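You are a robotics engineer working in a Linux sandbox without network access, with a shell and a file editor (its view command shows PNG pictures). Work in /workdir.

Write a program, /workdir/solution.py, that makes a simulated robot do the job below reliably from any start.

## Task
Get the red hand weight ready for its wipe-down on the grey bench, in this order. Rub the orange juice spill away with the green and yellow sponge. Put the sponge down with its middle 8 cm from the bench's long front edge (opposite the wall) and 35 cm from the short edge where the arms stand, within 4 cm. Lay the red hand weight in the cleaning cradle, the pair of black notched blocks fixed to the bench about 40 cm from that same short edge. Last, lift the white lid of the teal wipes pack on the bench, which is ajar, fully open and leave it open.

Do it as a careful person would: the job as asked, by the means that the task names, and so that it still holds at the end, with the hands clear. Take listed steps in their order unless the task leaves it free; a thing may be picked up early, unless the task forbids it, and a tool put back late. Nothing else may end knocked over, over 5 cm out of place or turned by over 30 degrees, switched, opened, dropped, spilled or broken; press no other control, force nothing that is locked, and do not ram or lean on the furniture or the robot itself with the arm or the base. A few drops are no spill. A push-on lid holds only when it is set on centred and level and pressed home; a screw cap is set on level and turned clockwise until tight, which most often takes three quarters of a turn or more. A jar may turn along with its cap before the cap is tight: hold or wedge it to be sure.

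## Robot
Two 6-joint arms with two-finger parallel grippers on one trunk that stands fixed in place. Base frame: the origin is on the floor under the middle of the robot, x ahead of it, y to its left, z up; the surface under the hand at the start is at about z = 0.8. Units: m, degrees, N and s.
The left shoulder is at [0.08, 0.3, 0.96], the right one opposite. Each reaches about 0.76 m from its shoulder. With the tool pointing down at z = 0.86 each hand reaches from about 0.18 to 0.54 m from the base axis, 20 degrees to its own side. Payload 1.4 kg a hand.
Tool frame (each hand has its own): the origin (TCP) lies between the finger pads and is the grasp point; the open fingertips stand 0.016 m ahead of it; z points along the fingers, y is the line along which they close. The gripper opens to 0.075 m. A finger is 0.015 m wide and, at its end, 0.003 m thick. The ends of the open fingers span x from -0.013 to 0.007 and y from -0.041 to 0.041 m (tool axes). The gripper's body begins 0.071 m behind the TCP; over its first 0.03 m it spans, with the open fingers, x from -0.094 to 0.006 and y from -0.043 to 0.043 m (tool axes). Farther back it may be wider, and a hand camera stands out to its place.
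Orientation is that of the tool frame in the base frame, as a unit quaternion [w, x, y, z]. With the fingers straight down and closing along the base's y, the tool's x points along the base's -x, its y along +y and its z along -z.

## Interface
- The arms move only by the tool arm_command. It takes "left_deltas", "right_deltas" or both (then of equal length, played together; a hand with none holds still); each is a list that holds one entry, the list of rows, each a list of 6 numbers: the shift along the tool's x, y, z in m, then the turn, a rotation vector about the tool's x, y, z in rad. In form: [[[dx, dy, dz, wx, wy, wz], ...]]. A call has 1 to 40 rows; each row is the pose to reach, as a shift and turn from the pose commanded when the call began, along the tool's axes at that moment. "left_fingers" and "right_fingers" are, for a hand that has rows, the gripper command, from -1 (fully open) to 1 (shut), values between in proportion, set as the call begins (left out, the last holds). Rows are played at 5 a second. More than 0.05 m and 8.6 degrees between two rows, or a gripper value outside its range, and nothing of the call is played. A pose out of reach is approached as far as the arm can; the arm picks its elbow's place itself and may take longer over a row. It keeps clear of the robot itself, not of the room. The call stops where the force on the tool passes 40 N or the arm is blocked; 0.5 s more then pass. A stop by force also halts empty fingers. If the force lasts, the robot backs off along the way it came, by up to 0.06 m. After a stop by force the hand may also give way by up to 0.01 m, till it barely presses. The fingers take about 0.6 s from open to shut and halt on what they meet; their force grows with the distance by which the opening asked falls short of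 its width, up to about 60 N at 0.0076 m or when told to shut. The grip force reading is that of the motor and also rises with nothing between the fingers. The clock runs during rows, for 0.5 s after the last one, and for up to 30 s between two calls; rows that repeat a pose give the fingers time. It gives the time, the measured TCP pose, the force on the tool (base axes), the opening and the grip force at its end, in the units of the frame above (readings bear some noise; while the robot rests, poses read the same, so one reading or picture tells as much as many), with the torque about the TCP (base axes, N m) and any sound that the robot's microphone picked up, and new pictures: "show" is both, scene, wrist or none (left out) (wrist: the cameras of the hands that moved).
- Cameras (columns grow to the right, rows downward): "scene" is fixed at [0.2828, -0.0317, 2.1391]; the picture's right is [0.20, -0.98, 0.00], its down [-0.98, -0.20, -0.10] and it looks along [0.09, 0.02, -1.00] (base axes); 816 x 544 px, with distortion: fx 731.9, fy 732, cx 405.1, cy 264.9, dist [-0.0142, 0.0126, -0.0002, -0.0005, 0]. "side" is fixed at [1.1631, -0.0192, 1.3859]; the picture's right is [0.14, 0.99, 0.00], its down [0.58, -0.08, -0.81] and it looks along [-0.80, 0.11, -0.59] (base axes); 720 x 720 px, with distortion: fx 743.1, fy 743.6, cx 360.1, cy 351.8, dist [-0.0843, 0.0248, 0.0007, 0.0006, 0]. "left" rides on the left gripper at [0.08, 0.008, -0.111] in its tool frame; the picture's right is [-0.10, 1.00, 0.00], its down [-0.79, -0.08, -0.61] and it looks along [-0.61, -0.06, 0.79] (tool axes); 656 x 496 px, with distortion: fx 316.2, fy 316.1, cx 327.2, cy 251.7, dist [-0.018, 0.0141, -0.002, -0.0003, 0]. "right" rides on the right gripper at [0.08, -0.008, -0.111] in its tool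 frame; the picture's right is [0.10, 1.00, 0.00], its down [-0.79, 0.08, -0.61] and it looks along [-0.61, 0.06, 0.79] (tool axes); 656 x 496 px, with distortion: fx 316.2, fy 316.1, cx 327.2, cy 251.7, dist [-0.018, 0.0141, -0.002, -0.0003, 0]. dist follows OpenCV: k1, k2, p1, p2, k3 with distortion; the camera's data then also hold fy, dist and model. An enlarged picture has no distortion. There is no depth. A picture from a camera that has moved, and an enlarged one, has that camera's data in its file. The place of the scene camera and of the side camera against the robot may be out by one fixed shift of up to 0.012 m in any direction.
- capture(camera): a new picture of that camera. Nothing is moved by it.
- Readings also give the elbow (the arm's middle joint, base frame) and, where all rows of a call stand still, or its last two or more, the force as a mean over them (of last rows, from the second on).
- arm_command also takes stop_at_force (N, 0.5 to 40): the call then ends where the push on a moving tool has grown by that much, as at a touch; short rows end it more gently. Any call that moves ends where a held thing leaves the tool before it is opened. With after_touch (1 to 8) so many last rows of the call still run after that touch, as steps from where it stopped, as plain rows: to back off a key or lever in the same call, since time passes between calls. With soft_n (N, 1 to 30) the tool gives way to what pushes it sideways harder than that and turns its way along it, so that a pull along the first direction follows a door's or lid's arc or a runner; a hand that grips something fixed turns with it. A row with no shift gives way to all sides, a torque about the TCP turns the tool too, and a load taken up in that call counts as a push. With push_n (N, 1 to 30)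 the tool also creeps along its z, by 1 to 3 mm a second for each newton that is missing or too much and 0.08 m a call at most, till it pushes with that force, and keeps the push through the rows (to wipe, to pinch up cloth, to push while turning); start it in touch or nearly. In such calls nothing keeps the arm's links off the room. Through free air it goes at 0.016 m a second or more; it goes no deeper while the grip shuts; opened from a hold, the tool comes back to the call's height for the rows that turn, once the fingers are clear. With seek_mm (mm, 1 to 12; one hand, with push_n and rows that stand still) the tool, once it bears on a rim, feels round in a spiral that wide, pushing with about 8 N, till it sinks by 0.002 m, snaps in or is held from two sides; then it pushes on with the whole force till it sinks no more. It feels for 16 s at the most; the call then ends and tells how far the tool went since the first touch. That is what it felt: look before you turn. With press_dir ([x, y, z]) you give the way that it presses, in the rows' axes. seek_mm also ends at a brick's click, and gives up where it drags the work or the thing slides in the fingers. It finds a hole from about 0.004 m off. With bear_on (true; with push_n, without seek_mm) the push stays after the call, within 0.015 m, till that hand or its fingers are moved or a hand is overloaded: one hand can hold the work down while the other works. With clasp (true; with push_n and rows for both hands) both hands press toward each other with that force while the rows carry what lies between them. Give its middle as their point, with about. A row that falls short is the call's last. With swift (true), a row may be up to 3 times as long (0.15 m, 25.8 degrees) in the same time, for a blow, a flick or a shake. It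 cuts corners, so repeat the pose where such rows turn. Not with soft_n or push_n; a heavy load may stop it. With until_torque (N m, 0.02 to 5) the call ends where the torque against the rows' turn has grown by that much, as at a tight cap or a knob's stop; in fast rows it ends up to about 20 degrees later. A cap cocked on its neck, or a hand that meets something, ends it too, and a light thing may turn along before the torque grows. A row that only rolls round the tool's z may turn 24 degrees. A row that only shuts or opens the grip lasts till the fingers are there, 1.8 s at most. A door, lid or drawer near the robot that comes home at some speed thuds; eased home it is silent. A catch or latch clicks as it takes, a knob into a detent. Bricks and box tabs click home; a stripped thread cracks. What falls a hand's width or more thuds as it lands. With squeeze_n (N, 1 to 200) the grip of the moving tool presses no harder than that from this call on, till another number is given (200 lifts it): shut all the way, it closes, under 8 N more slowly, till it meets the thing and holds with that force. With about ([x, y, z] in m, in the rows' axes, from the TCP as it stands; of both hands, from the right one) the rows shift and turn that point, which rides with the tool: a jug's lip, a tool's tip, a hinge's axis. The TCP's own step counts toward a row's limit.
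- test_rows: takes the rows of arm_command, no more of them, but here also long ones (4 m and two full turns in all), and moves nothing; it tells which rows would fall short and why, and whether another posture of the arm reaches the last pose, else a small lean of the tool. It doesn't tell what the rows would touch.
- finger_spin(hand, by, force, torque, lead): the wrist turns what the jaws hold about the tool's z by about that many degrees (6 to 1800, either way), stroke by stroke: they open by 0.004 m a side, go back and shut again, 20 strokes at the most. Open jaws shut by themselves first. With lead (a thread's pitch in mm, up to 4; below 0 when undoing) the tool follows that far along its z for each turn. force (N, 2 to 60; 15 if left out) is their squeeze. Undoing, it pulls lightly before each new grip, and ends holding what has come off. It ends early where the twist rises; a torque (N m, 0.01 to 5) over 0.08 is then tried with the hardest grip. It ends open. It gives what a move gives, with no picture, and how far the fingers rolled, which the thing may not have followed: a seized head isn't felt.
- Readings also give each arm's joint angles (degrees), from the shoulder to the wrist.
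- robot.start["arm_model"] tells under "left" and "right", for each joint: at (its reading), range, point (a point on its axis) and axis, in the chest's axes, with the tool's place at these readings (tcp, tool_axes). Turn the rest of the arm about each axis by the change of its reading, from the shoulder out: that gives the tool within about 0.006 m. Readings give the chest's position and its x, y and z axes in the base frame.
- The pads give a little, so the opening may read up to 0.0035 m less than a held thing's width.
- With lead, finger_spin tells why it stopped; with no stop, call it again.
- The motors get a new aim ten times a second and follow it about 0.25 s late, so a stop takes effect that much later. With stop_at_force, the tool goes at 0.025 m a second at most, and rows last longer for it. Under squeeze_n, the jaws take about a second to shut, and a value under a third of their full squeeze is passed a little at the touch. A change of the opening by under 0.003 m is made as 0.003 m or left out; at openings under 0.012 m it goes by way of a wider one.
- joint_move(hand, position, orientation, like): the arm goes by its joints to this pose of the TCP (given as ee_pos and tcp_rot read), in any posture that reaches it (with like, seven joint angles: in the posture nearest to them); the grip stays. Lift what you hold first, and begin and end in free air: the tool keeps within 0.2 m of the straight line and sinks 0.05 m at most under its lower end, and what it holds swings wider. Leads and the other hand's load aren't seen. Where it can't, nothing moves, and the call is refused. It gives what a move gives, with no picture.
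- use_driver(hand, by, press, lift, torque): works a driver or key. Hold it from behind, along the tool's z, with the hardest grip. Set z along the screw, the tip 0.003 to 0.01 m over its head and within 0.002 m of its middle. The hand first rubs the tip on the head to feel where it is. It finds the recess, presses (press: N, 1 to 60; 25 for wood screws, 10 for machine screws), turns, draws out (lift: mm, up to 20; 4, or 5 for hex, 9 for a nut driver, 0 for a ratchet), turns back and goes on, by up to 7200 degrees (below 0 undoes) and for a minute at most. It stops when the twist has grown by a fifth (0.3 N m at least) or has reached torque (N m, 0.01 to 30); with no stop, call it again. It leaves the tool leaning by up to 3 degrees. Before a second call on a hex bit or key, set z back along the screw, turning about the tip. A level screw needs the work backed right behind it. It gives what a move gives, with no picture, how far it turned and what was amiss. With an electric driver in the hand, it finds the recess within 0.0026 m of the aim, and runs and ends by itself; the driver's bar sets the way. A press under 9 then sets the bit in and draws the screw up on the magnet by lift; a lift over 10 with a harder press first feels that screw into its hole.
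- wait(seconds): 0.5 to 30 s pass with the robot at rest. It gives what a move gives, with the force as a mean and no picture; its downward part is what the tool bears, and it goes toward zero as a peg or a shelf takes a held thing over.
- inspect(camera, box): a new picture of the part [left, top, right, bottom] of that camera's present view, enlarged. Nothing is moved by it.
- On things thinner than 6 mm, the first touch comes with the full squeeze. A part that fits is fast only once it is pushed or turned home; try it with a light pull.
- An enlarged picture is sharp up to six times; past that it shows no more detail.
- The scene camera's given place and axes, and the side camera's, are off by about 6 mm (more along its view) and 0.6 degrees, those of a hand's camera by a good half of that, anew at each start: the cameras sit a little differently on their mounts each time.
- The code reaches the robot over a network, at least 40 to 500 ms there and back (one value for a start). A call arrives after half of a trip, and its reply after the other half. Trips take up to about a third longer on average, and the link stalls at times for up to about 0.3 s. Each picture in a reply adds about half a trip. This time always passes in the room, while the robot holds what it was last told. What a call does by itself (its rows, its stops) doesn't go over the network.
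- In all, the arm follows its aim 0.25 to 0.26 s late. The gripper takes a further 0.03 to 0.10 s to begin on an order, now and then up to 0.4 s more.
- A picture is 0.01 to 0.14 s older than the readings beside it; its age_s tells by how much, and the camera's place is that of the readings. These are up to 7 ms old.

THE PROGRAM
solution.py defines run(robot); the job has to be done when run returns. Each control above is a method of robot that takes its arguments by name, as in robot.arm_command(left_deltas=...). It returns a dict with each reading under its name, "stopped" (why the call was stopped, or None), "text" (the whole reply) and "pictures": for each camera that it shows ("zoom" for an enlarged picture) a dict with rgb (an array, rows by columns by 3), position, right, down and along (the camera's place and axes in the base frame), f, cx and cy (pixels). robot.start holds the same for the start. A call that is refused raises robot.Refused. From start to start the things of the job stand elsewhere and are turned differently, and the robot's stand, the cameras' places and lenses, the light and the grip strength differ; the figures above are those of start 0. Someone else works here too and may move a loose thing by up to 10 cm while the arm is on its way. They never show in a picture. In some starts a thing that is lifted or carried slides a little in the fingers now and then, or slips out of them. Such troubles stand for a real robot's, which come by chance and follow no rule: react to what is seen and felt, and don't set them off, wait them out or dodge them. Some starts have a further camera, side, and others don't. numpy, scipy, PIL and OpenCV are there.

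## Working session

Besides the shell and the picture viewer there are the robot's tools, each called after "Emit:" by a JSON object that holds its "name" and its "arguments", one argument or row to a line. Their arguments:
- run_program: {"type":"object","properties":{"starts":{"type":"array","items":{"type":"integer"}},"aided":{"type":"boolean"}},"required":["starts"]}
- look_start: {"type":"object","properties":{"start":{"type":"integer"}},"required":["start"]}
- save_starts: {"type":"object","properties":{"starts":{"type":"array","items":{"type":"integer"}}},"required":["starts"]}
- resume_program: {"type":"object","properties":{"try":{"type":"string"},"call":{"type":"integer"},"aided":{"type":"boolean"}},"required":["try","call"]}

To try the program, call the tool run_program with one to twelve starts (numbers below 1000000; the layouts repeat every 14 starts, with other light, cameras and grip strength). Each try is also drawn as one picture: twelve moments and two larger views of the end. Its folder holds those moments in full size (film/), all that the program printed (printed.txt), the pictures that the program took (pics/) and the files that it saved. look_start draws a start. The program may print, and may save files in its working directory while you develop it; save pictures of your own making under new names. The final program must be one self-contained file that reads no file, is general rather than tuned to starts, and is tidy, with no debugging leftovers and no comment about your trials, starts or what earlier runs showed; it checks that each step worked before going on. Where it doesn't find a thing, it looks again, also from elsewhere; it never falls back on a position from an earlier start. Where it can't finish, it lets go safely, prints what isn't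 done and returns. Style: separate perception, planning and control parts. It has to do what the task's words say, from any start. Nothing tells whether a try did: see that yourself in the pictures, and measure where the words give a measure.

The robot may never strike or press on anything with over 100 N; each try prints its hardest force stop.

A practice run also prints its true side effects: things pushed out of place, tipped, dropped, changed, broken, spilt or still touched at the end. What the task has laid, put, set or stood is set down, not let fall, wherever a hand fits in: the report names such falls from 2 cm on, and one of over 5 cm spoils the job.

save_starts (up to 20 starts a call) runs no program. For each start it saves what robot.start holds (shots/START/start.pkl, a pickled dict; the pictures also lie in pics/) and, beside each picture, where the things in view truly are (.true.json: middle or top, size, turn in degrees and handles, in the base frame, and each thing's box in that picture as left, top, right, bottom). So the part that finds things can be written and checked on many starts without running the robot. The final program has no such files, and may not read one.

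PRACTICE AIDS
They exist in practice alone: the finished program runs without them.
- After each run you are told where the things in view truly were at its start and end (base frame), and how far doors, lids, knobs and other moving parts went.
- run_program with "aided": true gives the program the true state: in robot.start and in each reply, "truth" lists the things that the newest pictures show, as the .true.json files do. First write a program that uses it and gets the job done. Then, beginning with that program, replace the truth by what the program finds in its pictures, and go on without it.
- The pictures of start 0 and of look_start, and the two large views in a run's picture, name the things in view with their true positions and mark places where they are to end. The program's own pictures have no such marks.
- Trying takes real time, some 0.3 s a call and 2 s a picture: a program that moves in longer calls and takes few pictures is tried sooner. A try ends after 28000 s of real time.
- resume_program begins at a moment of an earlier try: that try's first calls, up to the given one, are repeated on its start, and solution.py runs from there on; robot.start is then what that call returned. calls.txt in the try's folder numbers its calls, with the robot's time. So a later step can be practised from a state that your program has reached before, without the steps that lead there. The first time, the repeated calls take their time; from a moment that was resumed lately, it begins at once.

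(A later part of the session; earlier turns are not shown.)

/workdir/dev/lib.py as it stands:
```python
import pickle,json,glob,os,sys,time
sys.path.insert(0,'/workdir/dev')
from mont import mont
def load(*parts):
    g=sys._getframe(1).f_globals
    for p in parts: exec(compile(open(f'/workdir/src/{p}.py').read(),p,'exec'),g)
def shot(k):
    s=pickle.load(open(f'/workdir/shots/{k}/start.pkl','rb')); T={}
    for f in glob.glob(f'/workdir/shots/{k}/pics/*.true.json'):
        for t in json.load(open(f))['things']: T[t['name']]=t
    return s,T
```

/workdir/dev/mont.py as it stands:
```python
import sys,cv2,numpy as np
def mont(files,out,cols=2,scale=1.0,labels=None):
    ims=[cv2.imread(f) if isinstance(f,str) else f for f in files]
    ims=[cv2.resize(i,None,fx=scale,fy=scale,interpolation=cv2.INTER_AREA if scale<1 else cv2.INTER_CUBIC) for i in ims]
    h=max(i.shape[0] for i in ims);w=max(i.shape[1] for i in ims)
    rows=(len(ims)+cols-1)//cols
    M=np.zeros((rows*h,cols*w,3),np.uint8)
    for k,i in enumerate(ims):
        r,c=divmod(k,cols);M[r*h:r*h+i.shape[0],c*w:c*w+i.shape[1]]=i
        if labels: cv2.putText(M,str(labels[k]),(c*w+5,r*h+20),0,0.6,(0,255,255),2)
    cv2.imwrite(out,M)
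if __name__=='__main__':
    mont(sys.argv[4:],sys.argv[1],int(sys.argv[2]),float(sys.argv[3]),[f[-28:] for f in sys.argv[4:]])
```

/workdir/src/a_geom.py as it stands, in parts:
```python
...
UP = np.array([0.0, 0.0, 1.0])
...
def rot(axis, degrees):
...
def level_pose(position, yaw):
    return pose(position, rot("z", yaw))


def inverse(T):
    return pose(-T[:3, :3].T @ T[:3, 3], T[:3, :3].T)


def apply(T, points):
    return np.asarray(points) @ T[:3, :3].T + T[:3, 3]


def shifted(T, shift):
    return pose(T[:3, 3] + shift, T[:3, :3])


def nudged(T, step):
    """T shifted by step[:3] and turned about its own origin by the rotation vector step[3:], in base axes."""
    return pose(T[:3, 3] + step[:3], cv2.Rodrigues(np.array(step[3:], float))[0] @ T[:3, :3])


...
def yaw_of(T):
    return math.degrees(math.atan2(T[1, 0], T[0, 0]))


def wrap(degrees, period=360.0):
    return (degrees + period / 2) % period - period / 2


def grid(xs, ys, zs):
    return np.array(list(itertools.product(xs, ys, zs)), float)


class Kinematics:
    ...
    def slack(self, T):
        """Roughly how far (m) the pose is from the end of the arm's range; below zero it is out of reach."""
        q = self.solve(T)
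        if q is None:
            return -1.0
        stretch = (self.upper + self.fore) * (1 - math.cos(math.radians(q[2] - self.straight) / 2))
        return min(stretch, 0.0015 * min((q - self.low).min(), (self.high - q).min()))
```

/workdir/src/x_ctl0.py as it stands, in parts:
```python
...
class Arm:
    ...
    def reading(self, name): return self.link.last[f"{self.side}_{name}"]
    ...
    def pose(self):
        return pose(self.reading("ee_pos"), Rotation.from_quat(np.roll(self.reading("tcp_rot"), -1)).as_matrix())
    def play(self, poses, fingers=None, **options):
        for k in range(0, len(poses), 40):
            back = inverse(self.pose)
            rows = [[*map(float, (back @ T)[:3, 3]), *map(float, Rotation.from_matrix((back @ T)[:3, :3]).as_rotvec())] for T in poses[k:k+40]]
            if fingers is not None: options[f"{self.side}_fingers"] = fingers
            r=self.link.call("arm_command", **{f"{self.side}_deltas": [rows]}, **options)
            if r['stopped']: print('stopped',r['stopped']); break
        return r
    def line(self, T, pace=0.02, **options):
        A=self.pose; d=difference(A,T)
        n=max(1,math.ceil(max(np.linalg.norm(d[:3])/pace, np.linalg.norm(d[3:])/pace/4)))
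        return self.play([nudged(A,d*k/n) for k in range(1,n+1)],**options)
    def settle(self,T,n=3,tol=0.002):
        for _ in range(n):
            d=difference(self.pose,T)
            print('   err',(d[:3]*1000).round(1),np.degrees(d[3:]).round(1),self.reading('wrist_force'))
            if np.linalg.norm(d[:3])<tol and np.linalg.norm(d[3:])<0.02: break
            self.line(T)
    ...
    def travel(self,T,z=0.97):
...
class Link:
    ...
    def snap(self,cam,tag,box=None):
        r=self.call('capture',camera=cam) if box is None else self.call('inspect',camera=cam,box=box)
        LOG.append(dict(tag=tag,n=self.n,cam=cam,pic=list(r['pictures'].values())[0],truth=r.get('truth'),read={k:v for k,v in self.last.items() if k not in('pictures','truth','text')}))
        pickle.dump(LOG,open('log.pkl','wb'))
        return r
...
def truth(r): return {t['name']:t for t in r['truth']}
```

View /workdir/dev/m1.png

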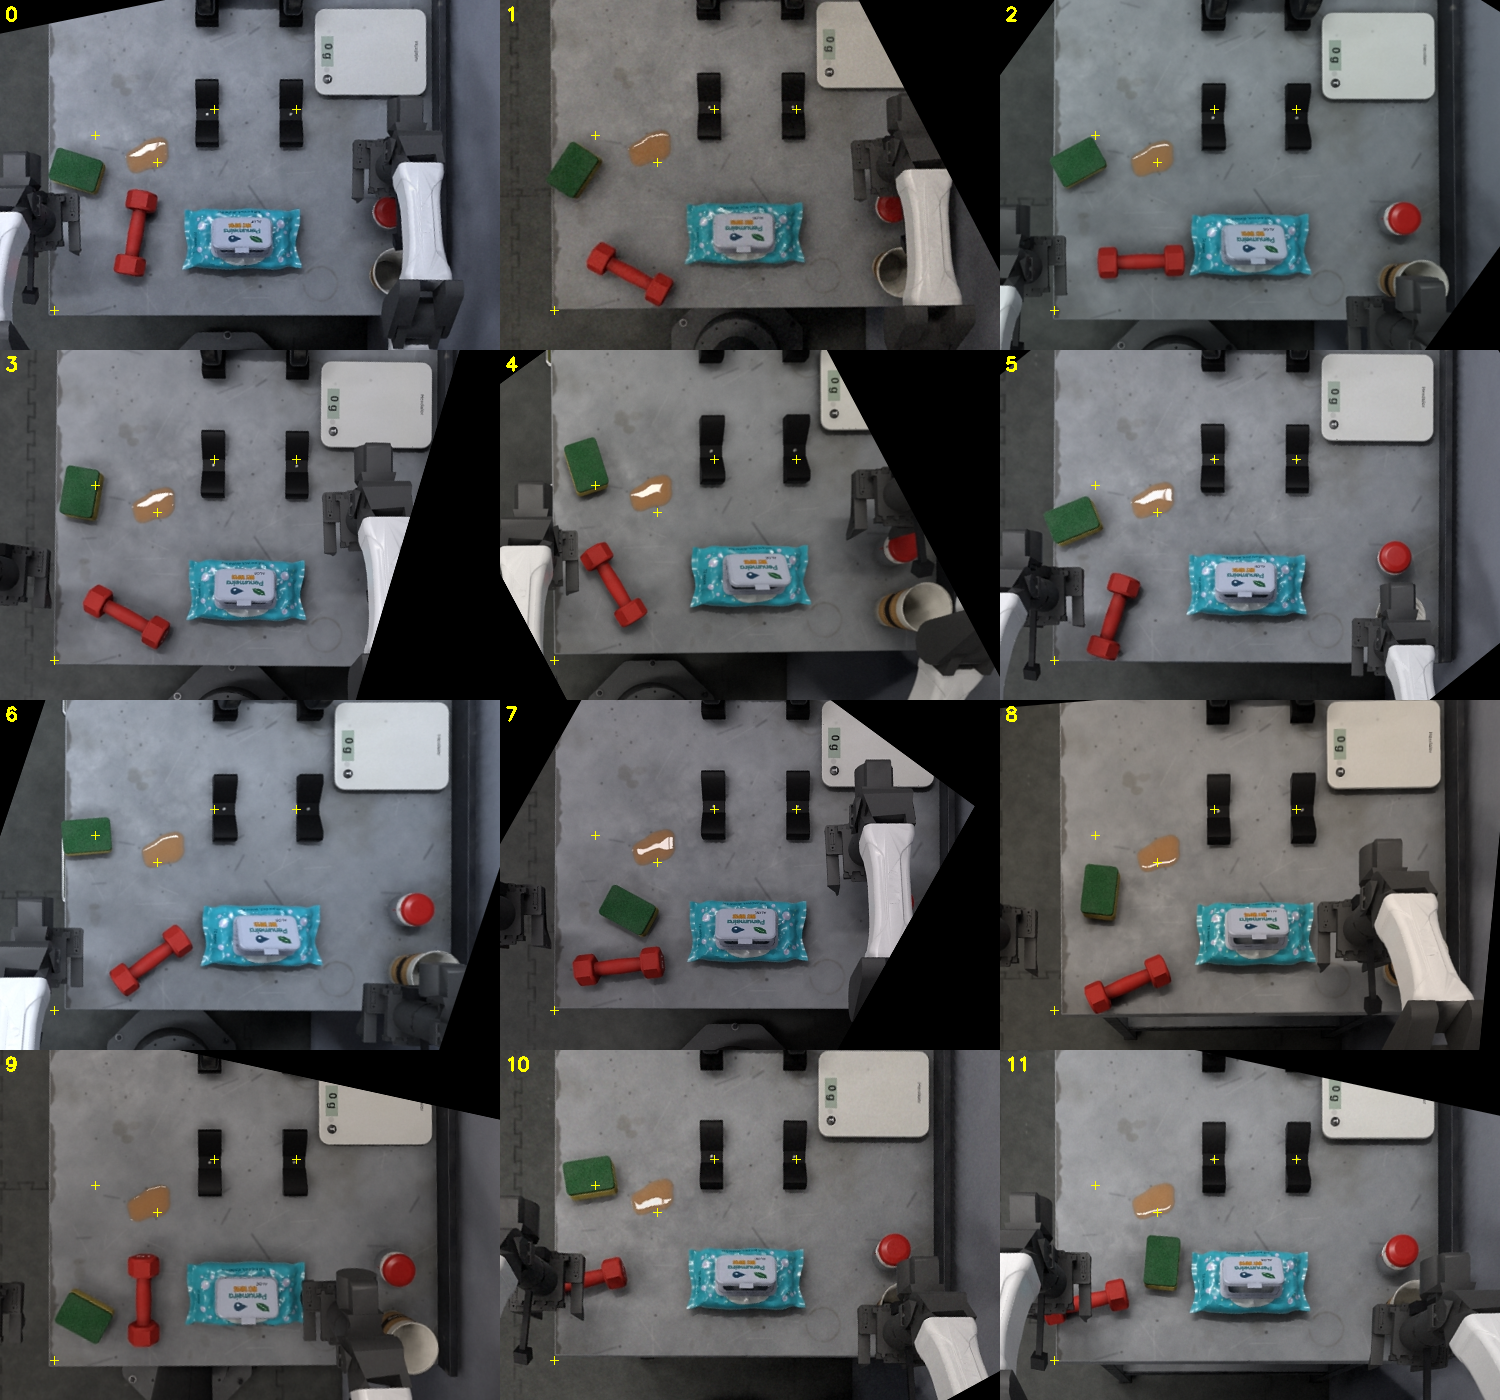

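```bash
cd /workdir; cat > src/b_see.py <<'E'


# ---------------------------------------------------------------- perception: pictures and outlines

# name: hue range (degrees), least saturation, least chroma as a share of the bench's brightness
COLOURS = {
    "red": (-22, 13, 0.45, 0.20),
    "orange": (15, 42, 0.16, 0.14),
    "yellow": (40, 75, 0.33, 0.14),
    "green": (75, 160, 0.22, 0.10),
    "teal": (168, 202, 0.38, 0.20),
}


class View:
    """One picture, undistorted and white-balanced, with its camera."""

    def __init__(self, picture):
        axes = np.column_stack([picture["right"], picture["down"], picture["along"]])
        self.frame = pose(picture["position"], Rotation.from_matrix(axes).as_matrix())
        self.focal = np.array([picture["f"], picture.get("fy", picture["f"])], float)
        self.centre = np.array([picture["cx"], picture["cy"]], float)
        rgb = np.asarray(picture["rgb"], np.float32)
        self.valid = np.ones(rgb.shape[:2], np.uint8)
        if picture.get("dist") is not None:
            K = np.array([[self.focal[0], 0, self.centre[0]], [0, self.focal[1], self.centre[1]], [0, 0, 1]])
            maps = cv2.initUndistortRectifyMap(K, np.array(picture["dist"], float), None, K, rgb.shape[1::-1], cv2.CV_32FC1)
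            rgb = cv2.remap(rgb, *maps, cv2.INTER_LINEAR, borderMode=cv2.BORDER_REPLICATE)
            self.valid = cv2.remap(self.valid, *maps, cv2.INTER_NEAREST)
        rgb = cv2.GaussianBlur(rgb, (0, 0), 0.9)
        sample = rgb[::4, ::4].reshape(-1, 3)
        grey = sample[np.ptp(sample, axis=1) < 0.3 * sample.max(axis=1)]
        level = grey.mean(axis=1)
        low, high = np.percentile(level, [70, 92])
        self.rgb = rgb / np.median(grey[(level >= low) & (level <= high)], axis=0).astype(np.float32)
        self.hue, self.saturation, self.value = cv2.split(cv2.cvtColor(self.rgb, cv2.COLOR_RGB2HSV))

    def project(self, points, frame=None):
        local = apply(inverse(self.frame if frame is None else frame), points)
        return local[..., :2] / np.maximum(local[..., 2:], 0.01) * self.focal + self.centre

    def on_plane(self, pixels, z):
        pixels = np.asarray(pixels, float)
        rays = np.concatenate([(pixels - self.centre) / self.focal, np.ones_like(pixels[..., :1])], -1) @ self.frame[:3, :3].T
        return self.frame[:3, 3] + rays * (z - self.frame[2, 3]) / np.minimum(rays[..., 2:], -1e-3)

    def mask(self, *colours):
        found = np.zeros(self.valid.shape, bool)
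        for name in colours:
            if name == "black":
                found |= self.value < 0.42
                continue
            low, high, saturation, chroma = COLOURS[name]
            found |= (((self.hue - low) % 360 <= high - low) & (self.saturation > saturation)
                      & (self.saturation * self.value > chroma))
        return cv2.morphologyEx(found.astype(np.uint8) & self.valid, cv2.MORPH_OPEN, np.ones((3, 3), np.uint8))

    def paint(self, parts, frame=None):
        """The pixels that convex parts (arrays of points in the base frame) would cover."""
        canvas = np.zeros(self.valid.shape, np.uint8)
        for part in parts:
            corners = np.clip(self.project(part, frame), -1e4, 1e4)
            cv2.fillConvexPoly(canvas, cv2.convexHull(np.round(corners).astype(np.int32)), 1)
        return canvas


def grown(mask, pixels):
    return cv2.dilate(mask, cv2.getStructuringElement(cv2.MORPH_ELLIPSE, (2 * pixels + 1,) * 2))


def blobs(mask, least=25):
    """The mask's connected pieces with their holes filled, largest first."""
    contours = cv2.findContours(mask, cv2.RETR_EXTERNAL, cv2.CHAIN_APPROX_SIMPLE)[0]
    for contour in sorted(contours, key=cv2.contourArea, reverse=True):
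        if cv2.contourArea(contour) >= least:
            yield cv2.drawContours(np.zeros_like(mask), [contour], -1, 1, cv2.FILLED)


def outline(view, mask, hidden=None, most=220):
    """Points on the mask's border, but for those where the picture ends or something stands in front."""
    blind = 1 - view.valid
    blind[[0, -1]] = 1
    blind[:, [0, -1]] = 1
    blind = grown(blind if hidden is None else blind | hidden, 3)
    contours = cv2.findContours(mask, cv2.RETR_EXTERNAL, cv2.CHAIN_APPROX_NONE)[0]
    points = np.vstack([c[:, 0] for c in contours] + [np.zeros((0, 2), int)])
    points = points[blind[points[:, 1], points[:, 0]] == 0]
    return points[::len(points) // most + 1].astype(float)


def outline_misfit(view, points, parts, frame=None):
    """Signed distances (pixels) from outline points to the silhouette of convex parts."""
    distances = []
    for part in parts:
        corners = view.project(part, frame)
        corners = corners[cv2.convexHull(corners.astype(np.float32), returnPoints=False)[:, 0]]
        edges = np.roll(corners, -1, axis=0) - corners
        normals = edges[:, ::-1] * [1, -1] / (np.linalg.norm(edges, axis=1, keepdims=True) + 1e-9)
        distances.append((points @ normals.T - (corners * normals).sum(axis=1)).max(axis=1))
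    return np.min(distances, axis=0) + 0.5
E
cat > dev/fit1.py <<'E'
from lib import *
load('a_geom','b_see')
def ring(x,r,n): 
    a=np.arange(n)*2*np.pi/n; return np.c_[np.full(n,x),r*np.cos(a),r*np.sin(a)]
def weight(m):
    end,inn,R,ch,r0,r1=m
    head=np.vstack([ring(inn,R-ch,6),ring(inn+ch,R,6),ring(end-ch,R,6),ring(end,R-ch,6)])
    return [head,head*[-1,1,1],np.vstack([ring(-0.05,r1,16),ring(-0.025,r0-(r0-r1)/4,16),ring(0,r0,16),ring(0.025,r0-(r0-r1)/4,16),ring(0.05,r1,16)])]
def slab(a,b,r,zs,n=5):
    t=np.linspace(0,np.pi/2,n); q=np.c_[a-r+r*np.cos(t),b-r+r*np.sin(t)]
    q=np.vstack([q*s for s in [(1,1),(1,-1),(-1,1),(-1,-1)]]); return np.vstack([np.c_[q,np.full(len(q),z)] for z in zs])
def sponge(m):
    a,b,r,g,e=m
    top=np.vstack([slab(a,b,r,[g,0.016-e]),slab(a-e,b-e,r-e/2,[0.016])])
    return [top],[np.vstack([top,slab(a,b,r,[-0.016+e]),slab(a-e,b-e,r-e/2,[-0.016])])]
def truepose(T):
    w=T['hand weight'];s=T['sponge'];c=np.array(s['corners']);e1=c[1]-c[0];e2=c[2]-c[1]
    e=e1 if np.linalg.norm(e1)>np.linalg.norm(e2) else e2
    return level_pose(w['centre'],w['yaw']+90),level_pose(s['centre'],math.degrees(math.atan2(e[1],e[0])))
if __name__=='__main__':
  for st in (0,8):
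    s,T=shot(st); W,S=truepose(T)
    LOG=pickle.load(open(f'runs/003_start{st}/log.pkl','rb')); obs=[]
    for e in LOG:
        if e['cam']=='scene': continue
        v=View(e['pic']); side=e['cam']
        tool=pose(e['read'][side+'_ee_pos'],Rotation.from_quat(e['read'][side+'_tcp_rot'],scalar_first=True).as_matrix())
        hid=grown((v.value<0.5).astype('u1')&v.paint([apply(tool,grid([-0.1,0.012],[s*0.03,s*0.08],[-0.08,0.02])) for s in(1,-1)]+[apply(tool,grid([-0.1,0.01],[-.08,.08],[-0.1,-0.05]))]),2)
        o=[]
        for name,cols,P,parts in [('w',['red'],W,weight([.082,.046,.03,.003,.015,.013])),('g',['green'],S,sponge([.045,.03,.008,.008,.002])[0]),('s',['green','yellow'],S,sponge([.045,.03,.008,.008,.002])[1])]:
            pr=grown(v.paint([apply(P,p) for p in parts]),20)
            m=sum([b for b in blobs(cv2.morphologyEx(v.mask(*cols),cv2.MORPH_CLOSE,np.ones((5,5),'u1')),200) if (b&pr).sum()>0.5*b.sum()],np.zeros_like(pr))
            pts=outline(v,m,hid)
            if len(pts)>30: o.append((name,pts))
        if sum(len(p) for _,p in o)>250 and len(o)==3: obs.append((e['tag'],v,tool,o))
    def res(x,split=False):
        wm=weight(x[:6]);g,sm=sponge(x[6:11]);out=[]
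        for k,(tag,v,tool,o) in enumerate(obs):
            F=nudged(tool,x[11+6*k:17+6*k])@inverse(tool)@v.frame
            out.append(np.concatenate([outline_misfit(v,pts,[apply(W if n=='w' else S,p) for p in {'w':wm,'g':g,'s':sm}[n]],F) for n,pts in o]))
        return out if split else np.concatenate(out+[(x[:11]-x0[:11])/0.002])
    x0=np.r_[.082,.046,.03,.003,.015,.013,.045,.03,.008,.008,.002,np.zeros(6*len(obs))]
    x=x0
    for sc in(20,1): x=least_squares(res,x,loss='soft_l1',f_scale=sc,x_scale=0.01,max_nfev=40).x
    print(x[:11].round(4)); ims=[]
    for k,r in enumerate(res(x,True)):
        tag,v,tool,o=obs[k]; d=x[11+6*k:17+6*k]
        print(st,tag,'dpos',(d[:3]*1000).round(1),'drot',np.degrees(d[3:]).round(1),'tool-axes',np.degrees(tool[:3,:3].T@d[3:]).round(1),'res',np.median(abs(r)).round(2),np.percentile(abs(r),90).round(2))
E
time python3 dev/fit1.py
```

```text
[0.0832 0.0467 0.0299 0.0048 0.0148 0.0123 0.0468 0.0324 0.0089 0.0126
 0.0029]
0 l1 dpos [-2.   9.5  0.9] drot [-1.2  4.4  1.6] tool-axes [ 4.1  1.2 -2.3] res 0.52 1.65
0 l2 dpos [-3.5  4.   1.9] drot [-1.7  1.1  2. ] tool-axes [-0.1  2.  -2. ] res 0.33 0.91
0 l4 dpos [ 0.9 -1.2 -8.2] drot [-1.7  3.6  1. ] tool-axes [ 0.8  3.6 -1.8] res 0.42 1.04
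0 l5 dpos [ 0.1  2.2 -6.3] drot [-1.6  4.4  1.1] tool-axes [ 2.3  2.3 -3.5] res 0.45 1.27
0 r11 dpos [-9.3 -6.9 -1.2] drot [ 3.4 -1.7 -0.4] tool-axes [-1.9 -3.2  1.1] res 0.91 3.69
0 r12 dpos [-13.9   3.1   6.7] drot [ 2.  -0.5 -0.7] tool-axes [-1.2 -0.5  1.8] res 1.37 7.02
0 r13 dpos [-10.3  -6.1   1.4] drot [ 3.5 -0.2  0.1] tool-axes [-1.4 -3.1  0.8] res 0.76 3.87
[ 0.0824  0.0454  0.0301  0.0044  0.0151  0.0115  0.0427  0.0272 -0.0046
  0.014   0.0039]
8 l0 dpos [-8.3 -3.5  7. ] drot [-2.7 -3.3 -2.1] tool-axes [ 3.  -3.3  1.6] res 0.35 0.92
8 l1 dpos [-4.1 -3.6  6.7] drot [-2.7 -2.9 -2.3] tool-axes [-0.8 -3.8  2.5] res 0.44 1.03
8 l5 dpos [-8.1  3.9 12. ] drot [-1.9 -4.9 -2.4] tool-axes [ 0.3 -4.9  2.9] res 0.29 0.69
8 r9 dpos [ 8.2 -2.9  0.6] drot [ 2.2 -1.2  0.2] tool-axes [-1.3 -2.1  0.3] res 0.51 1.39
8 r11 dpos [-1.3  6.3  4. ] drot [ 1.4 -2.2 -0.3] tool-axes [ 1.2 -2.3 -0.4] res 0.44 1.41
real	0m19.496s
user	0m24.570s
sys	0m0.588s
```

```bash
cd /workdir; cat > dev/seg.py <<'E'
from lib import *
load('a_geom','b_see')
def overlay(v,names=('red','green','yellow','teal','orange','black')):
    im=np.clip(v.rgb[...,::-1]*130,0,255).astype('u1').copy()
    C=dict(red=(255,255,0),green=(255,0,255),yellow=(255,0,0),teal=(0,0,255),orange=(0,255,0),black=(0,255,255))
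    for n in names: cv2.drawContours(im,cv2.findContours(v.mask(n),cv2.RETR_LIST,cv2.CHAIN_APPROX_NONE)[0],-1,C[n],1)
    return im
if __name__=='__main__':
    ims=[]
    for st,tags in((0,('l1','l4','r12')),(8,('l1','l4','l5'))):
        for e in pickle.load(open(f'runs/003_start{st}/log.pkl','rb')):
            if e['tag'] in tags: ims.append(overlay(View(e['pic'])))
    mont(ims,'dev/m1.png',3,1)
E
python3 dev/seg.py
```

```text
(no output)
```

View /workdir/dev/m1.png

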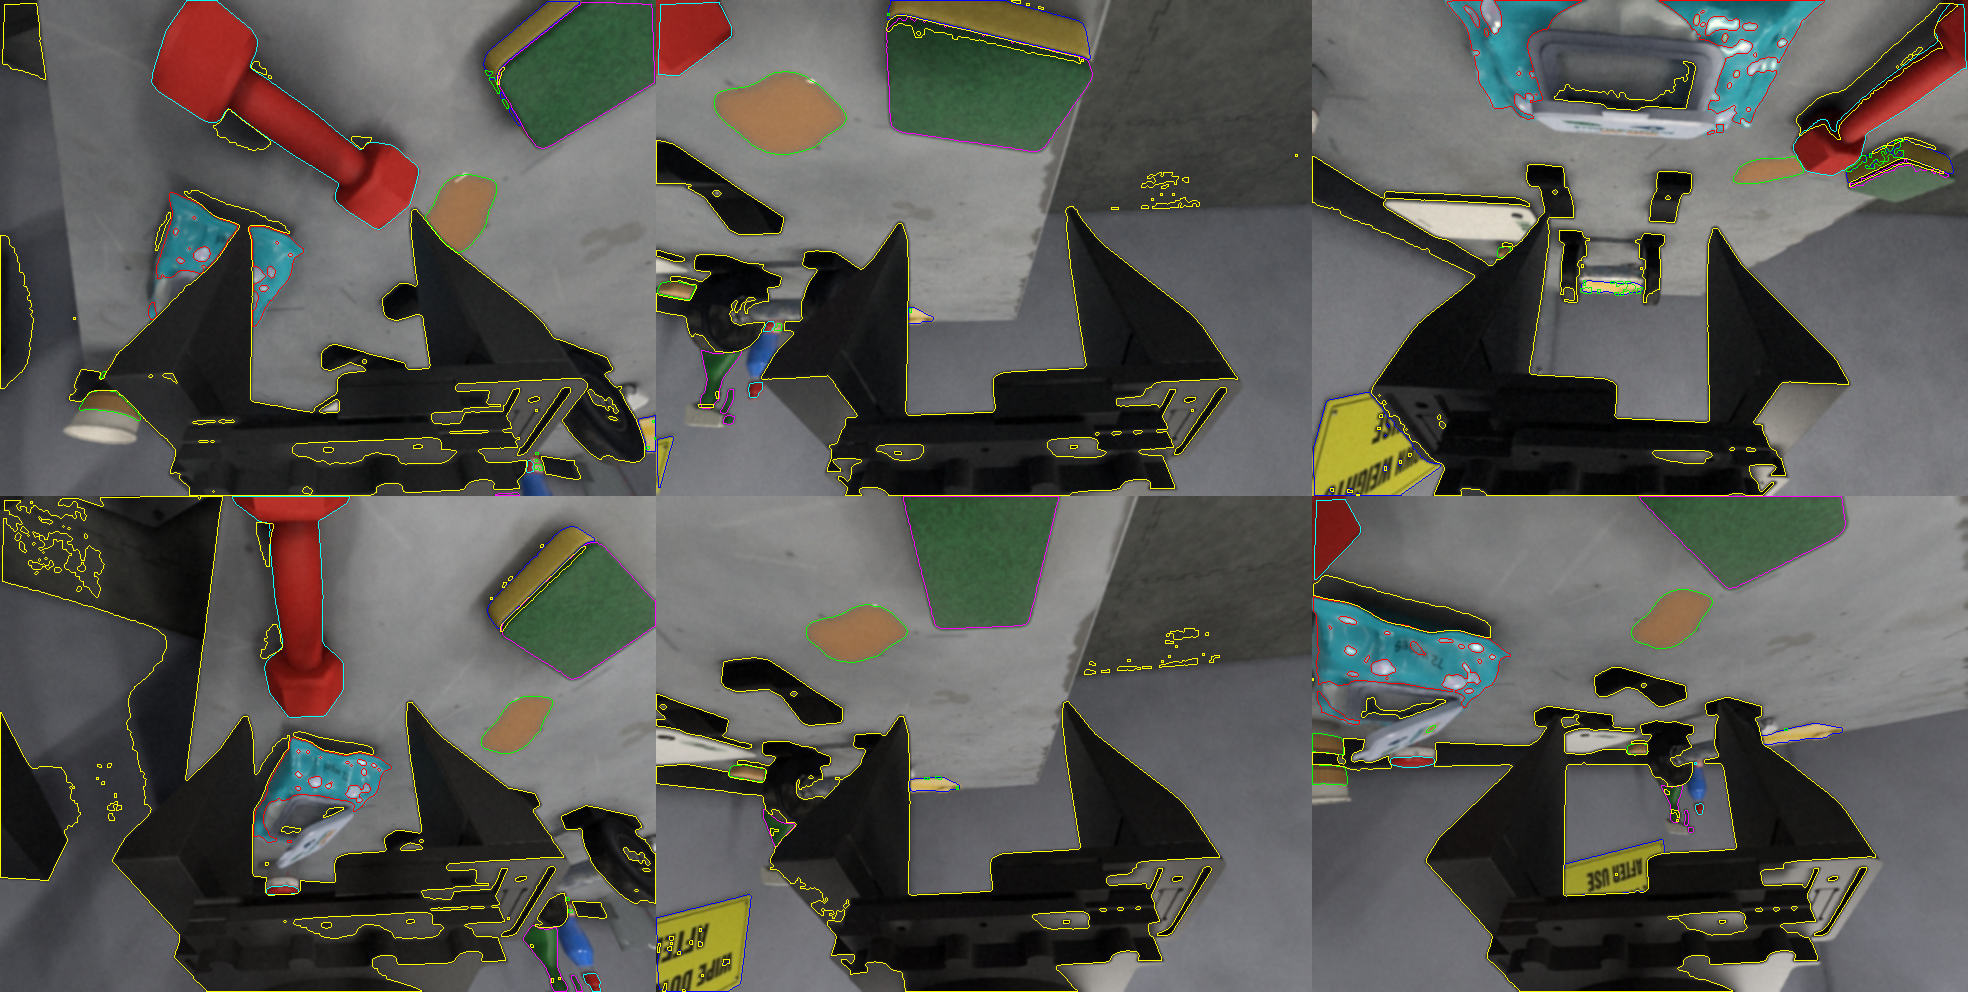

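```bash
cd /workdir; sed -i 's/"yellow": (40, 75, 0.33, 0.14),/"yellow": (36, 75, 0.33, 0.09),/; s/"green": (75, 160, 0.22, 0.10),/"green": (75, 160, 0.22, 0.06),/' src/b_see.py
cat > src/x_reg.py <<'E'
def ring(x,r,n): 
    a=np.arange(n)*2*np.pi/n; return np.c_[np.full(n,x),r*np.cos(a),r*np.sin(a)]
def weight_model(m=(.0826,.046,.030,.0045,.015,.012)):
    end,inn,R,ch,r0,r1=m
    head=np.vstack([ring(inn,R-ch,6),ring(inn+ch,R,6),ring(end-ch,R,6),ring(end,R-ch,6)])
    return [head,head*[-1,1,1],np.vstack([ring(-0.05,r1,16),ring(-0.025,r0-(r0-r1)/4,16),ring(0,r0,16),ring(0.025,r0-(r0-r1)/4,16),ring(0.05,r1,16)])]
def slab(a,b,r,zs,n=5):
    t=np.linspace(0,np.pi/2,n); q=np.c_[a-r+r*np.cos(t),b-r+r*np.sin(t)]
    q=np.vstack([q*s for s in [(1,1),(1,-1),(-1,1),(-1,-1)]]); return np.vstack([np.c_[q,np.full(len(q),z)] for z in zs])
def sponge_model(m=(.045,.03,.008,.008,.002)):
    a,b,r,g,e=m
    top=np.vstack([slab(a,b,r,[g,0.016-e]),slab(a-e,b-e,r-e/2,[0.016])])
    return [top],[np.vstack([top,slab(a,b,r,[-0.016+e]),slab(a-e,b-e,r-e/2,[-0.016])])]
def truepose(T):
    w=T['hand weight'];s=T['sponge'];c=np.array(s['corners']);e1=c[1]-c[0];e2=c[2]-c[1]
    e=e1 if np.linalg.norm(e1)>np.linalg.norm(e2) else e2
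    return level_pose(w['centre'],w['yaw']+90),level_pose(s['centre'],math.degrees(math.atan2(e[1],e[0])))
def register(arm,things,tag='reg'):
    r=arm.link.snap(arm.side,tag); v=View(r['pictures'][arm.side]); tl=arm.pose; w=arm.reading('width')/2
    hid=grown((v.value<0.5).astype('u1')&v.paint([apply(tl,grid([-0.1,0.012],[s*(w-0.008),s*(w+0.04)],[-0.08,0.02])) for s in(1,-1)]+[apply(tl,grid([-0.1,0.01],[-.08,.08],[-0.1,-0.05]))]),2)
    o=[]
    for cols,parts in things:
        pr=grown(v.paint(parts),20)
        m=sum([b for b in blobs(cv2.morphologyEx(v.mask(*cols),cv2.MORPH_CLOSE,np.ones((5,5),'u1')),200) if (b&pr).sum()>0.4*b.sum()],np.zeros_like(pr))
        pts=outline(v,m,hid)
        if len(pts)>30: o.append((pts,parts))
    mount=inverse(tl)@v.frame
    def res(x): return np.concatenate([outline_misfit(v,p,parts,nudged(tl,x)@mount) for p,parts in o]+[x[:3]/0.004,x[3:]/0.02])
    x=np.zeros(6)
    for sc in(20,1): x=least_squares(res,x,loss='soft_l1',f_scale=sc,x_scale=0.01,max_nfev=40).x
    r=abs(res(x)[:-6]); print('reg',tag,len(r),(x[:3]*1000).round(1),np.degrees(x[3:]).round(1),np.median(r).round(2),np.percentile(r,90).round(2))
    return x
def show(arm,tag=''):
    T=truth(arm.link.last) if arm.link.last.get('truth') else {}
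    print(tag,'t',arm.link.last['clock'],'p',arm.pose[:3,3].round(4),'F',arm.reading('wrist_force'),'w',arm.reading('width'),'gf',arm.reading('finger_force'))
def zoom(L,cam,X,r,tag):
    p=L.robot.start['pictures'][cam]; v=View(p); u=v.project(np.array(X)); h=r*v.focal[0]/np.linalg.norm(X-v.frame[:3,3]); H,W=p['rgb'].shape[:2]
    return L.snap(cam,tag,[int(max(0,u[0]-h)),int(max(0,u[1]-h)),int(min(W,u[0]+h)),int(min(H,u[1]+h))])
def hold(arm,fingers=None,n=4,**o): return arm.play([arm.pose]*n,fingers,**o)
def corrected(T,x): return nudged(T,-x)
E
cat > src/x_e2.py <<'E'
def run(robot):
    L=Link(robot); l,r=Arm(L,'left'),Arm(L,'right'); T=truth(robot.start); W,S=truepose(T)
    c=np.array(T['right cleaning cradle']['top']); spill=c+[-0.08,0.2,-0.004]
    l.line(shifted(l.pose,0.04*UP)); r.line(shifted(r.pose,0.03*UP))
    r.travel(tool([0.3,-0.3,1.02],0,20),1.0)
    h=wrap(yaw_of(S),180); th=42
    G=tool(S[:3,3]+rot('z',h)@[-0.015,0,0.011],h,th)
    H=shifted(G,-0.055*G[:3,2]+0.01*UP)
    l.travel(H); l.settle(H)
    g,sm=sponge_model(); things=[(['green'],[apply(S,p) for p in g]),(['green','yellow'],[apply(S,p) for p in sm])]
    x=register(l,things); l.settle(corrected(H,x)); x=register(l,things)
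    l.line(corrected(G,x),0.01); l.settle(corrected(G,x)); show(l,'at'); register(l,things); zoom(L,'side',G[:3,3],0.12,'at')
    for f in (-0.4,-0.2,0.0,0.2):
        hold(l,f); show(l,f'close {f}')
    print(truth(zoom(L,'side',G[:3,3],0.12,'closed')).get('sponge')); L.snap('left','closed')
    l.line(shifted(l.pose,0.06*UP)); show(l,'up'); print(truth(zoom(L,'side',G[:3,3],0.15,'up')).get('sponge'));L.snap('left','up')
    d=spill-l.kin.base; h=math.degrees(math.atan2(d[1],d[0]))
    P=tool(spill+rot('z',h)@[-0.015,0.05,0.027],h,th)
    print('slack',l.kin.slack(corrected(P,x)))
    P1=corrected(shifted(P,0.03*UP),x); l.line(P1); l.settle(P1); show(l,'over'); 
    for k in range(10):
        l.line(shifted(l.pose,-0.004*UP),0.002); show(l,'down')
    print(truth(zoom(L,'side',spill,0.15,'down')).get('sponge')); L.snap('left','down')
    A=l.pose; v=rot('z',h)@[0,-1,0]
    l.play([shifted(A,v*0.01*k) for k in range(1,10)]); show(l,'stroke'); print(truth(zoom(L,'side',spill,0.15,'s1')).get('sponge'))
    A=l.pose
    l.play([shifted(A,-v*0.01*k) for k in range(1,10)]); show(l,'stroke'); print(truth(zoom(L,'side',spill,0.15,'s2')).get('sponge'))
    l.line(shifted(l.pose,[-0.06,0.06,0.08])); zoom(L,'scene',spill,0.15,'after'); L.snap('left','after')
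E
cat src/a_geom.py src/b_see.py src/x_ctl0.py src/x_reg.py src/x_e2.py > solution.py
```

```text
(no output)
```

Emit:
{"name": "run_program", "arguments": {
  "starts": [8],
  "aided": true
}}

```text
start 8: the program ran to its end; ended at 66 s after 47 calls; force stops 0; side effects: sponge tipped; sponge is still touched; picture: runs/004_start8/film.png
truly, at the start (base frame, m): sponge middle [0.567, 0.156, 0.816]; hand weight middle [0.384, 0.102, 0.826], turned 23.0 degrees; right cleaning cradle top [0.73, -0.16, 0.804], turned 90.0 degrees; bench wipes pack lid middle [0.487, -0.145, 0.873], turned to 30.0 degrees (shut 0.0, open 150.0); paper cup middle [0.41, -0.43, 0.856], turned 90.0 degrees; wet wipe middle [0.48, -0.145, 0.834], its own corners [[0.498, -0.065, 0.833], [0.462, -0.065, 0.834], [0.462, -0.225, 0.834], [0.498, -0.225, 0.833]], 39% lying open; wipes pack middle [0.48, -0.145, 0.823], turned 180.0 degrees; dial middle [0.53, -0.43, 0.848], turned to 0.0 degrees (shut 0.0, open 355.0); kitchen timer middle [0.53, -0.43, 0.817], turned -180.0 degrees; right bench drawer middle [0.627, 0.07, 0.66], slid to 0.0 (shut 0.0, open 0.36); kitchen scale tare button middle [0.795, -0.314, 0.819], slid to -0.0 (shut 0.0, open 0.002)
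truly, at the end (base frame, m): sponge middle [0.615, 0.133, 0.902]; cleaning bench top top [1.03, -0.14, 0.8], turned 90.0 degrees; hand weight middle [0.384, 0.102, 0.826], turned 23.0 degrees; right cleaning cradle top [0.73, -0.16, 0.804], turned 90.0 degrees; bench wipes pack lid middle [0.487, -0.145, 0.873], turned to 30.0 degrees (shut 0.0, open 150.0); paper cup middle [0.41, -0.43, 0.856], turned 90.0 degrees; wet wipe middle [0.48, -0.145, 0.834], its own corners [[0.498, -0.065, 0.833], [0.462, -0.065, 0.834], [0.462, -0.225, 0.834], [0.498, -0.225, 0.833]], 39% lying open; wipes pack middle [0.48, -0.145, 0.823], turned 180.0 degrees; dial middle [0.53, -0.43, 0.848], turned to 0.0 degrees (shut 0.0, open 355.0); kitchen timer middle [0.53, -0.43, 0.817], turned -180.0 degrees
truly, parts that move: bench wipes pack lid turns from 0 (shut) to 150 (open) degrees: 30 at the start, 30 to 30 on the way, 30 at the end; dial turns from 0 (shut) to 355 (open) degrees: 0 at the start, 0 to 0 on the way, 0 at the end; right bench drawer slides from 0 (shut) to 360 (open) mm: 0 at the start, 0 to 0 on the way, 0 at the end; kitchen scale tare button slides from 0 (shut) to 2 (open) mm: -0 at the start, -0 to -0 on the way, -0 at the end
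0.816], [0.615, 0.111, 0.815], [0.631, 0.14, 0.852], [0.546, 0.178, 0.816]], 'top_z': 0.867}
up t 33.3 p [0.5534 0.1611 0.8825] F [-2.6, 0.8, -2.6] w 0.0292 gf 4.1
{'name': 'sponge', 'centre': [0.583, 0.146, 0.891], 'corners': [[0.534, 0.151, 0.873], [0.616, 0.111, 0.872], [0.633, 0.14, 0.909], [0.548, 0.178, 0.873]], 'top_z': 0.924}
slack -1.0
left hand out of reach, approached as far as the arm can row 7 (row 7: the arm is stretched; short by 0.008 m and 1.0 degrees)
   err [  7.4  -6.5 -10.8] [-0.   0.4 -1.6] [0.7, 0.3, 0.1]
left hand out of reach, approached as far as the arm can row 1 (row 1: the arm is stretched; short by 0.012 m and 1.0 degrees)
   err [14.9 -8.4 18.3] [-1.2 -2.8 -1.1] [5.9, -1.2, -3.7]
left hand out of reach, approached as far as the arm can row 1 (row 1: the arm is stretched; short by 0.009 m and 1.0 degrees)
   err [ -0.3  -3.2 -25.5] [ 0.8  3.  -1.1] [-4.5, 1.5, 0.3]
left hand out of reach, approached as far as the arm can row 1 (row 1: the arm is stretched; short by 0.006 m and 1.0 degrees)
over t 39.8 p [0.6493 0.0991 0.8575] F [2.0, -0.5, -0.8] w 0.0292 gf 4.0
down t 41.3 p [0.654  0.0975 0.8589] F [4.4, -1.3, -0.2] w 0.0292 gf 3.9
down t 42.7 p [0.653  0.0979 0.8573] F [-10.6, 3.3, -2.0] w 0.0292 gf 4.6
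down t 44.2 p [0.6546 0.0971 0.8633] F [-7.0, 1.5, -0.7] w 0.0292 gf 4.2
down t 45.6 p [0.6526 0.0978 0.8544] F [-4.5, 1.5, -0.1] w 0.0292 gf 4.3
down t 47.1 p [0.6529 0.0978 0.8519] F [-6.1, 3.1, 0.1] w 0.0292 gf 4.1
down t 48.5 p [0.6521 0.0976 0.8481] F [-5.8, 3.4, -1.0] w 0.0292 gf 3.8
down t 50.0 p [0.653  0.0974 0.8471] F [-0.9, 0.1, 0.9] w 0.0292 gf 4.2
down t 51.4 p [0.653  0.0976 0.8423] F [-3.5, 0.0, 1.5] w 0.0292 gf 4.5
down t 52.8 p [0.6535 0.097  0.8383] F [-2.6, 1.5, 0.9] w 0.0292 gf 3.8
down t 54.3 p [0.6535 0.0967 0.8349] F [-1.0, -1.5, 1.4] w 0.0292 gf 4.1
{'name': 'sponge', 'centre': [0.675, 0.076, 0.844], 'corners': [[0.63, 0.094, 0.825], [0.697, 0.032, 0.827], [0.72, 0.056, 0.864], [0.65, 0.116, 0.825]], 'top_z': 0.878}
stroke t 58.3 p [0.6165 0.0146 0.8308] F [-9.3, 6.4, 0.4] w 0.0292 gf 4.0
{'name': 'sponge', 'centre': [0.638, -0.008, 0.84], 'corners': [[0.593, 0.011, 0.821], [0.659, -0.053, 0.823], [0.683, -0.028, 0.859], [0.613, 0.032, 0.82]], 'top_z': 0.873}
stroke t 61.6 p [0.6496 0.0959 0.8282] F [10.1, -3.1, 0.1] w 0.0292 gf 3.9
{'name': 'sponge', 'centre': [0.671, 0.072, 0.837], 'corners': [[0.626, 0.091, 0.818], [0.692, 0.029, 0.819], [0.716, 0.052, 0.856], [0.646, 0.112, 0.817]], 'top_z': 0.87}
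```

```bash
cd /workdir; head -24 runs/004_start8/printed.txt | cut -c1-250; python3 dev/mont.py dev/m1.png 4 0.66 $(ls runs/004_start8/pics/*.png | grep -v 000_ | sort | sed -n '2,9p')
```

```text
   err [ -3.6  -0.4 -12.4] [0.1 1.5 0.3] [-1.4, 0.9, 1.1]
   err [-0.9  0.6  0.9] [-0.1 -0.1  0. ] [-1.0, 0.7, 1.5]
reg reg 325 [-31.7 -20.6   4.2] [  4.4 -22.1  16.6] 2.7 9.01
   err [30.8 21.2 -3.4] [ -4.6  22.1 -16.5] [-1.0, 0.7, 1.5]
   err [ 2.9 -0.   0.5] [-0.  -0.3 -0.5] [-7.8, 1.2, -1.3]
   err [-0.2  0.2  0.7] [-0.1  0.1 -0.3] [-12.1, 0.1, -1.5]
reg reg 346 [-1.2 -2.8  0.4] [-2.2 -6.6 -1.7] 0.52 1.4
   err [0.  0.5 3.1] [ 0.2 -0.5  0.8] [2.5, -0.9, 1.8]
   err [-0.1 -1.   3. ] [-0.1 -0.4 -0.1] [6.8, -2.2, -1.7]
   err [ 2.2 -0.2  4.1] [-0.2 -0.3  0.1] [4.4, -2.3, -1.7]
at t 21.4 p [0.551  0.1617 0.8226] F [4.8, -1.5, -2.3] w 0.075 gf 0.1
reg reg 162 [-4.6 29.7 46.5] [ 7.7 48.2 -2.3] 0.54 5.0
close -0.4 t 24.6 p [0.5522 0.1609 0.8249] F [3.2, -1.0, -1.7] w 0.053 gf 0.1
close -0.2 t 26.4 p [0.5522 0.1612 0.825 ] F [-0.3, -0.3, -1.5] w 0.0433 gf 0.3
close 0.0 t 28.3 p [0.5523 0.1612 0.8252] F [1.3, -0.1, -2.0] w 0.0374 gf 1.3
close 0.2 t 30.6 p [0.5523 0.1613 0.8253] F [3.0, -1.1, -1.0] w 0.0292 gf 4.2
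{'name': 'sponge', 'centre': [0.582, 0.147, 0.834], 'corners': [[0.533, 0.152, 0.816], [0.615, 0.111, 0.815], [0.631, 0.14, 0.852], [0.546, 0.178, 0.816]], 'top_z': 0.867}
up t 33.3 p [0.5534 0.1611 0.8825] F [-2.6, 0.8, -2.6] w 0.0292 gf 4.1
{'name': 'sponge', 'centre': [0.583, 0.146, 0.891], 'corners': [[0.534, 0.151, 0.873], [0.616, 0.111, 0.872], [0.633, 0.14, 0.909], [0.548, 0.178, 0.873]], 'top_z': 0.924}
slack -1.0
left hand out of reach, approached as far as the arm can row 7 (row 7: the arm is stretched; short by 0.008 m and 1.0 degrees)
   err [  7.4  -6.5 -10.8] [-0.   0.4 -1.6] [0.7, 0.3, 0.1]
left hand out of reach, approached as far as the arm can row 1 (row 1: the arm is stretched; short by 0.012 m and 1.0 degrees)
   err [14.9 -8.4 18.3] [-1.2 -2.8 -1.1] [5.9, -1.2, -3.7]
```

View /workdir/dev/m1.png

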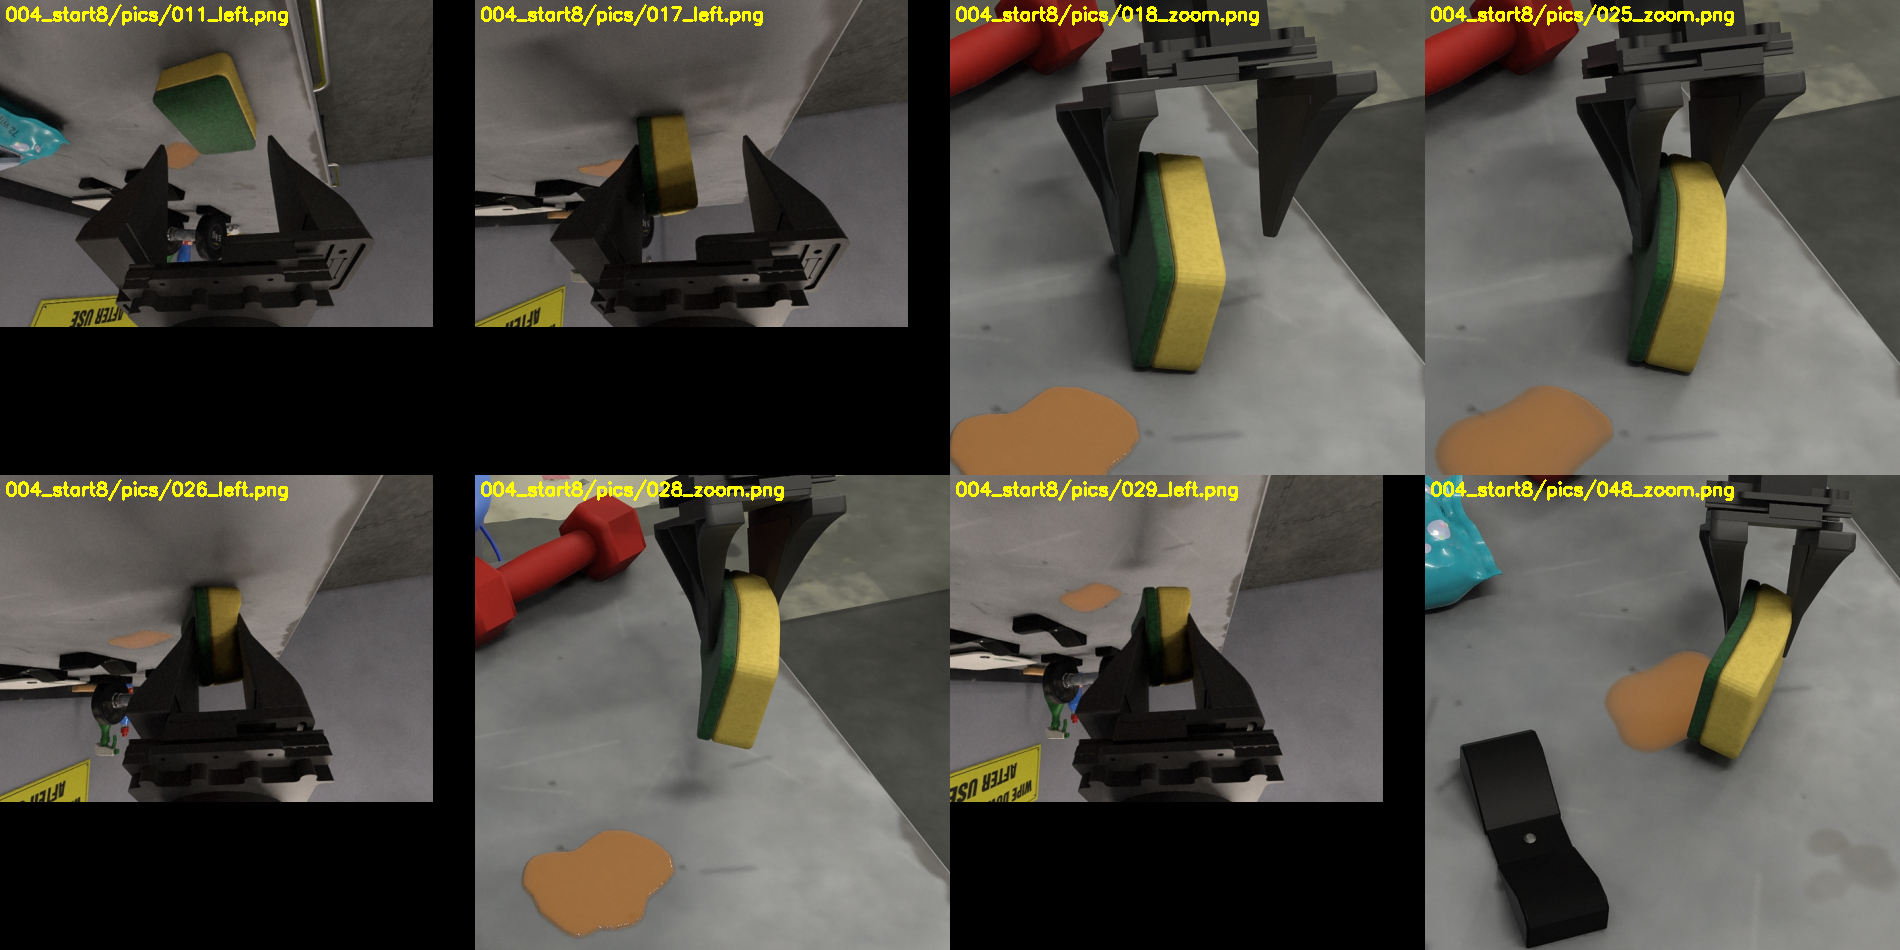

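```bash
cd /workdir; cat > dev/fit2.py <<'E'
from lib import *
load('a_geom','b_see','x_ctl0','x_reg')
from seg import overlay
s,T=shot(8); W,S=truepose(T); ims=[]
for e in pickle.load(open('runs/004_start8/log.pkl','rb'))[:2]:
    v=View(e['pic']); im=overlay(v,['green','yellow'])
    g,sm=sponge_model()
    for p in g+sm: cv2.polylines(im,[cv2.convexHull(v.project(apply(S,p)).astype('i4'))],True,(255,255,255))
    ims.append(im)
mont(ims,'dev/m1.png',2,1)
E
python3 dev/fit2.py
```

```text
(no output)
```

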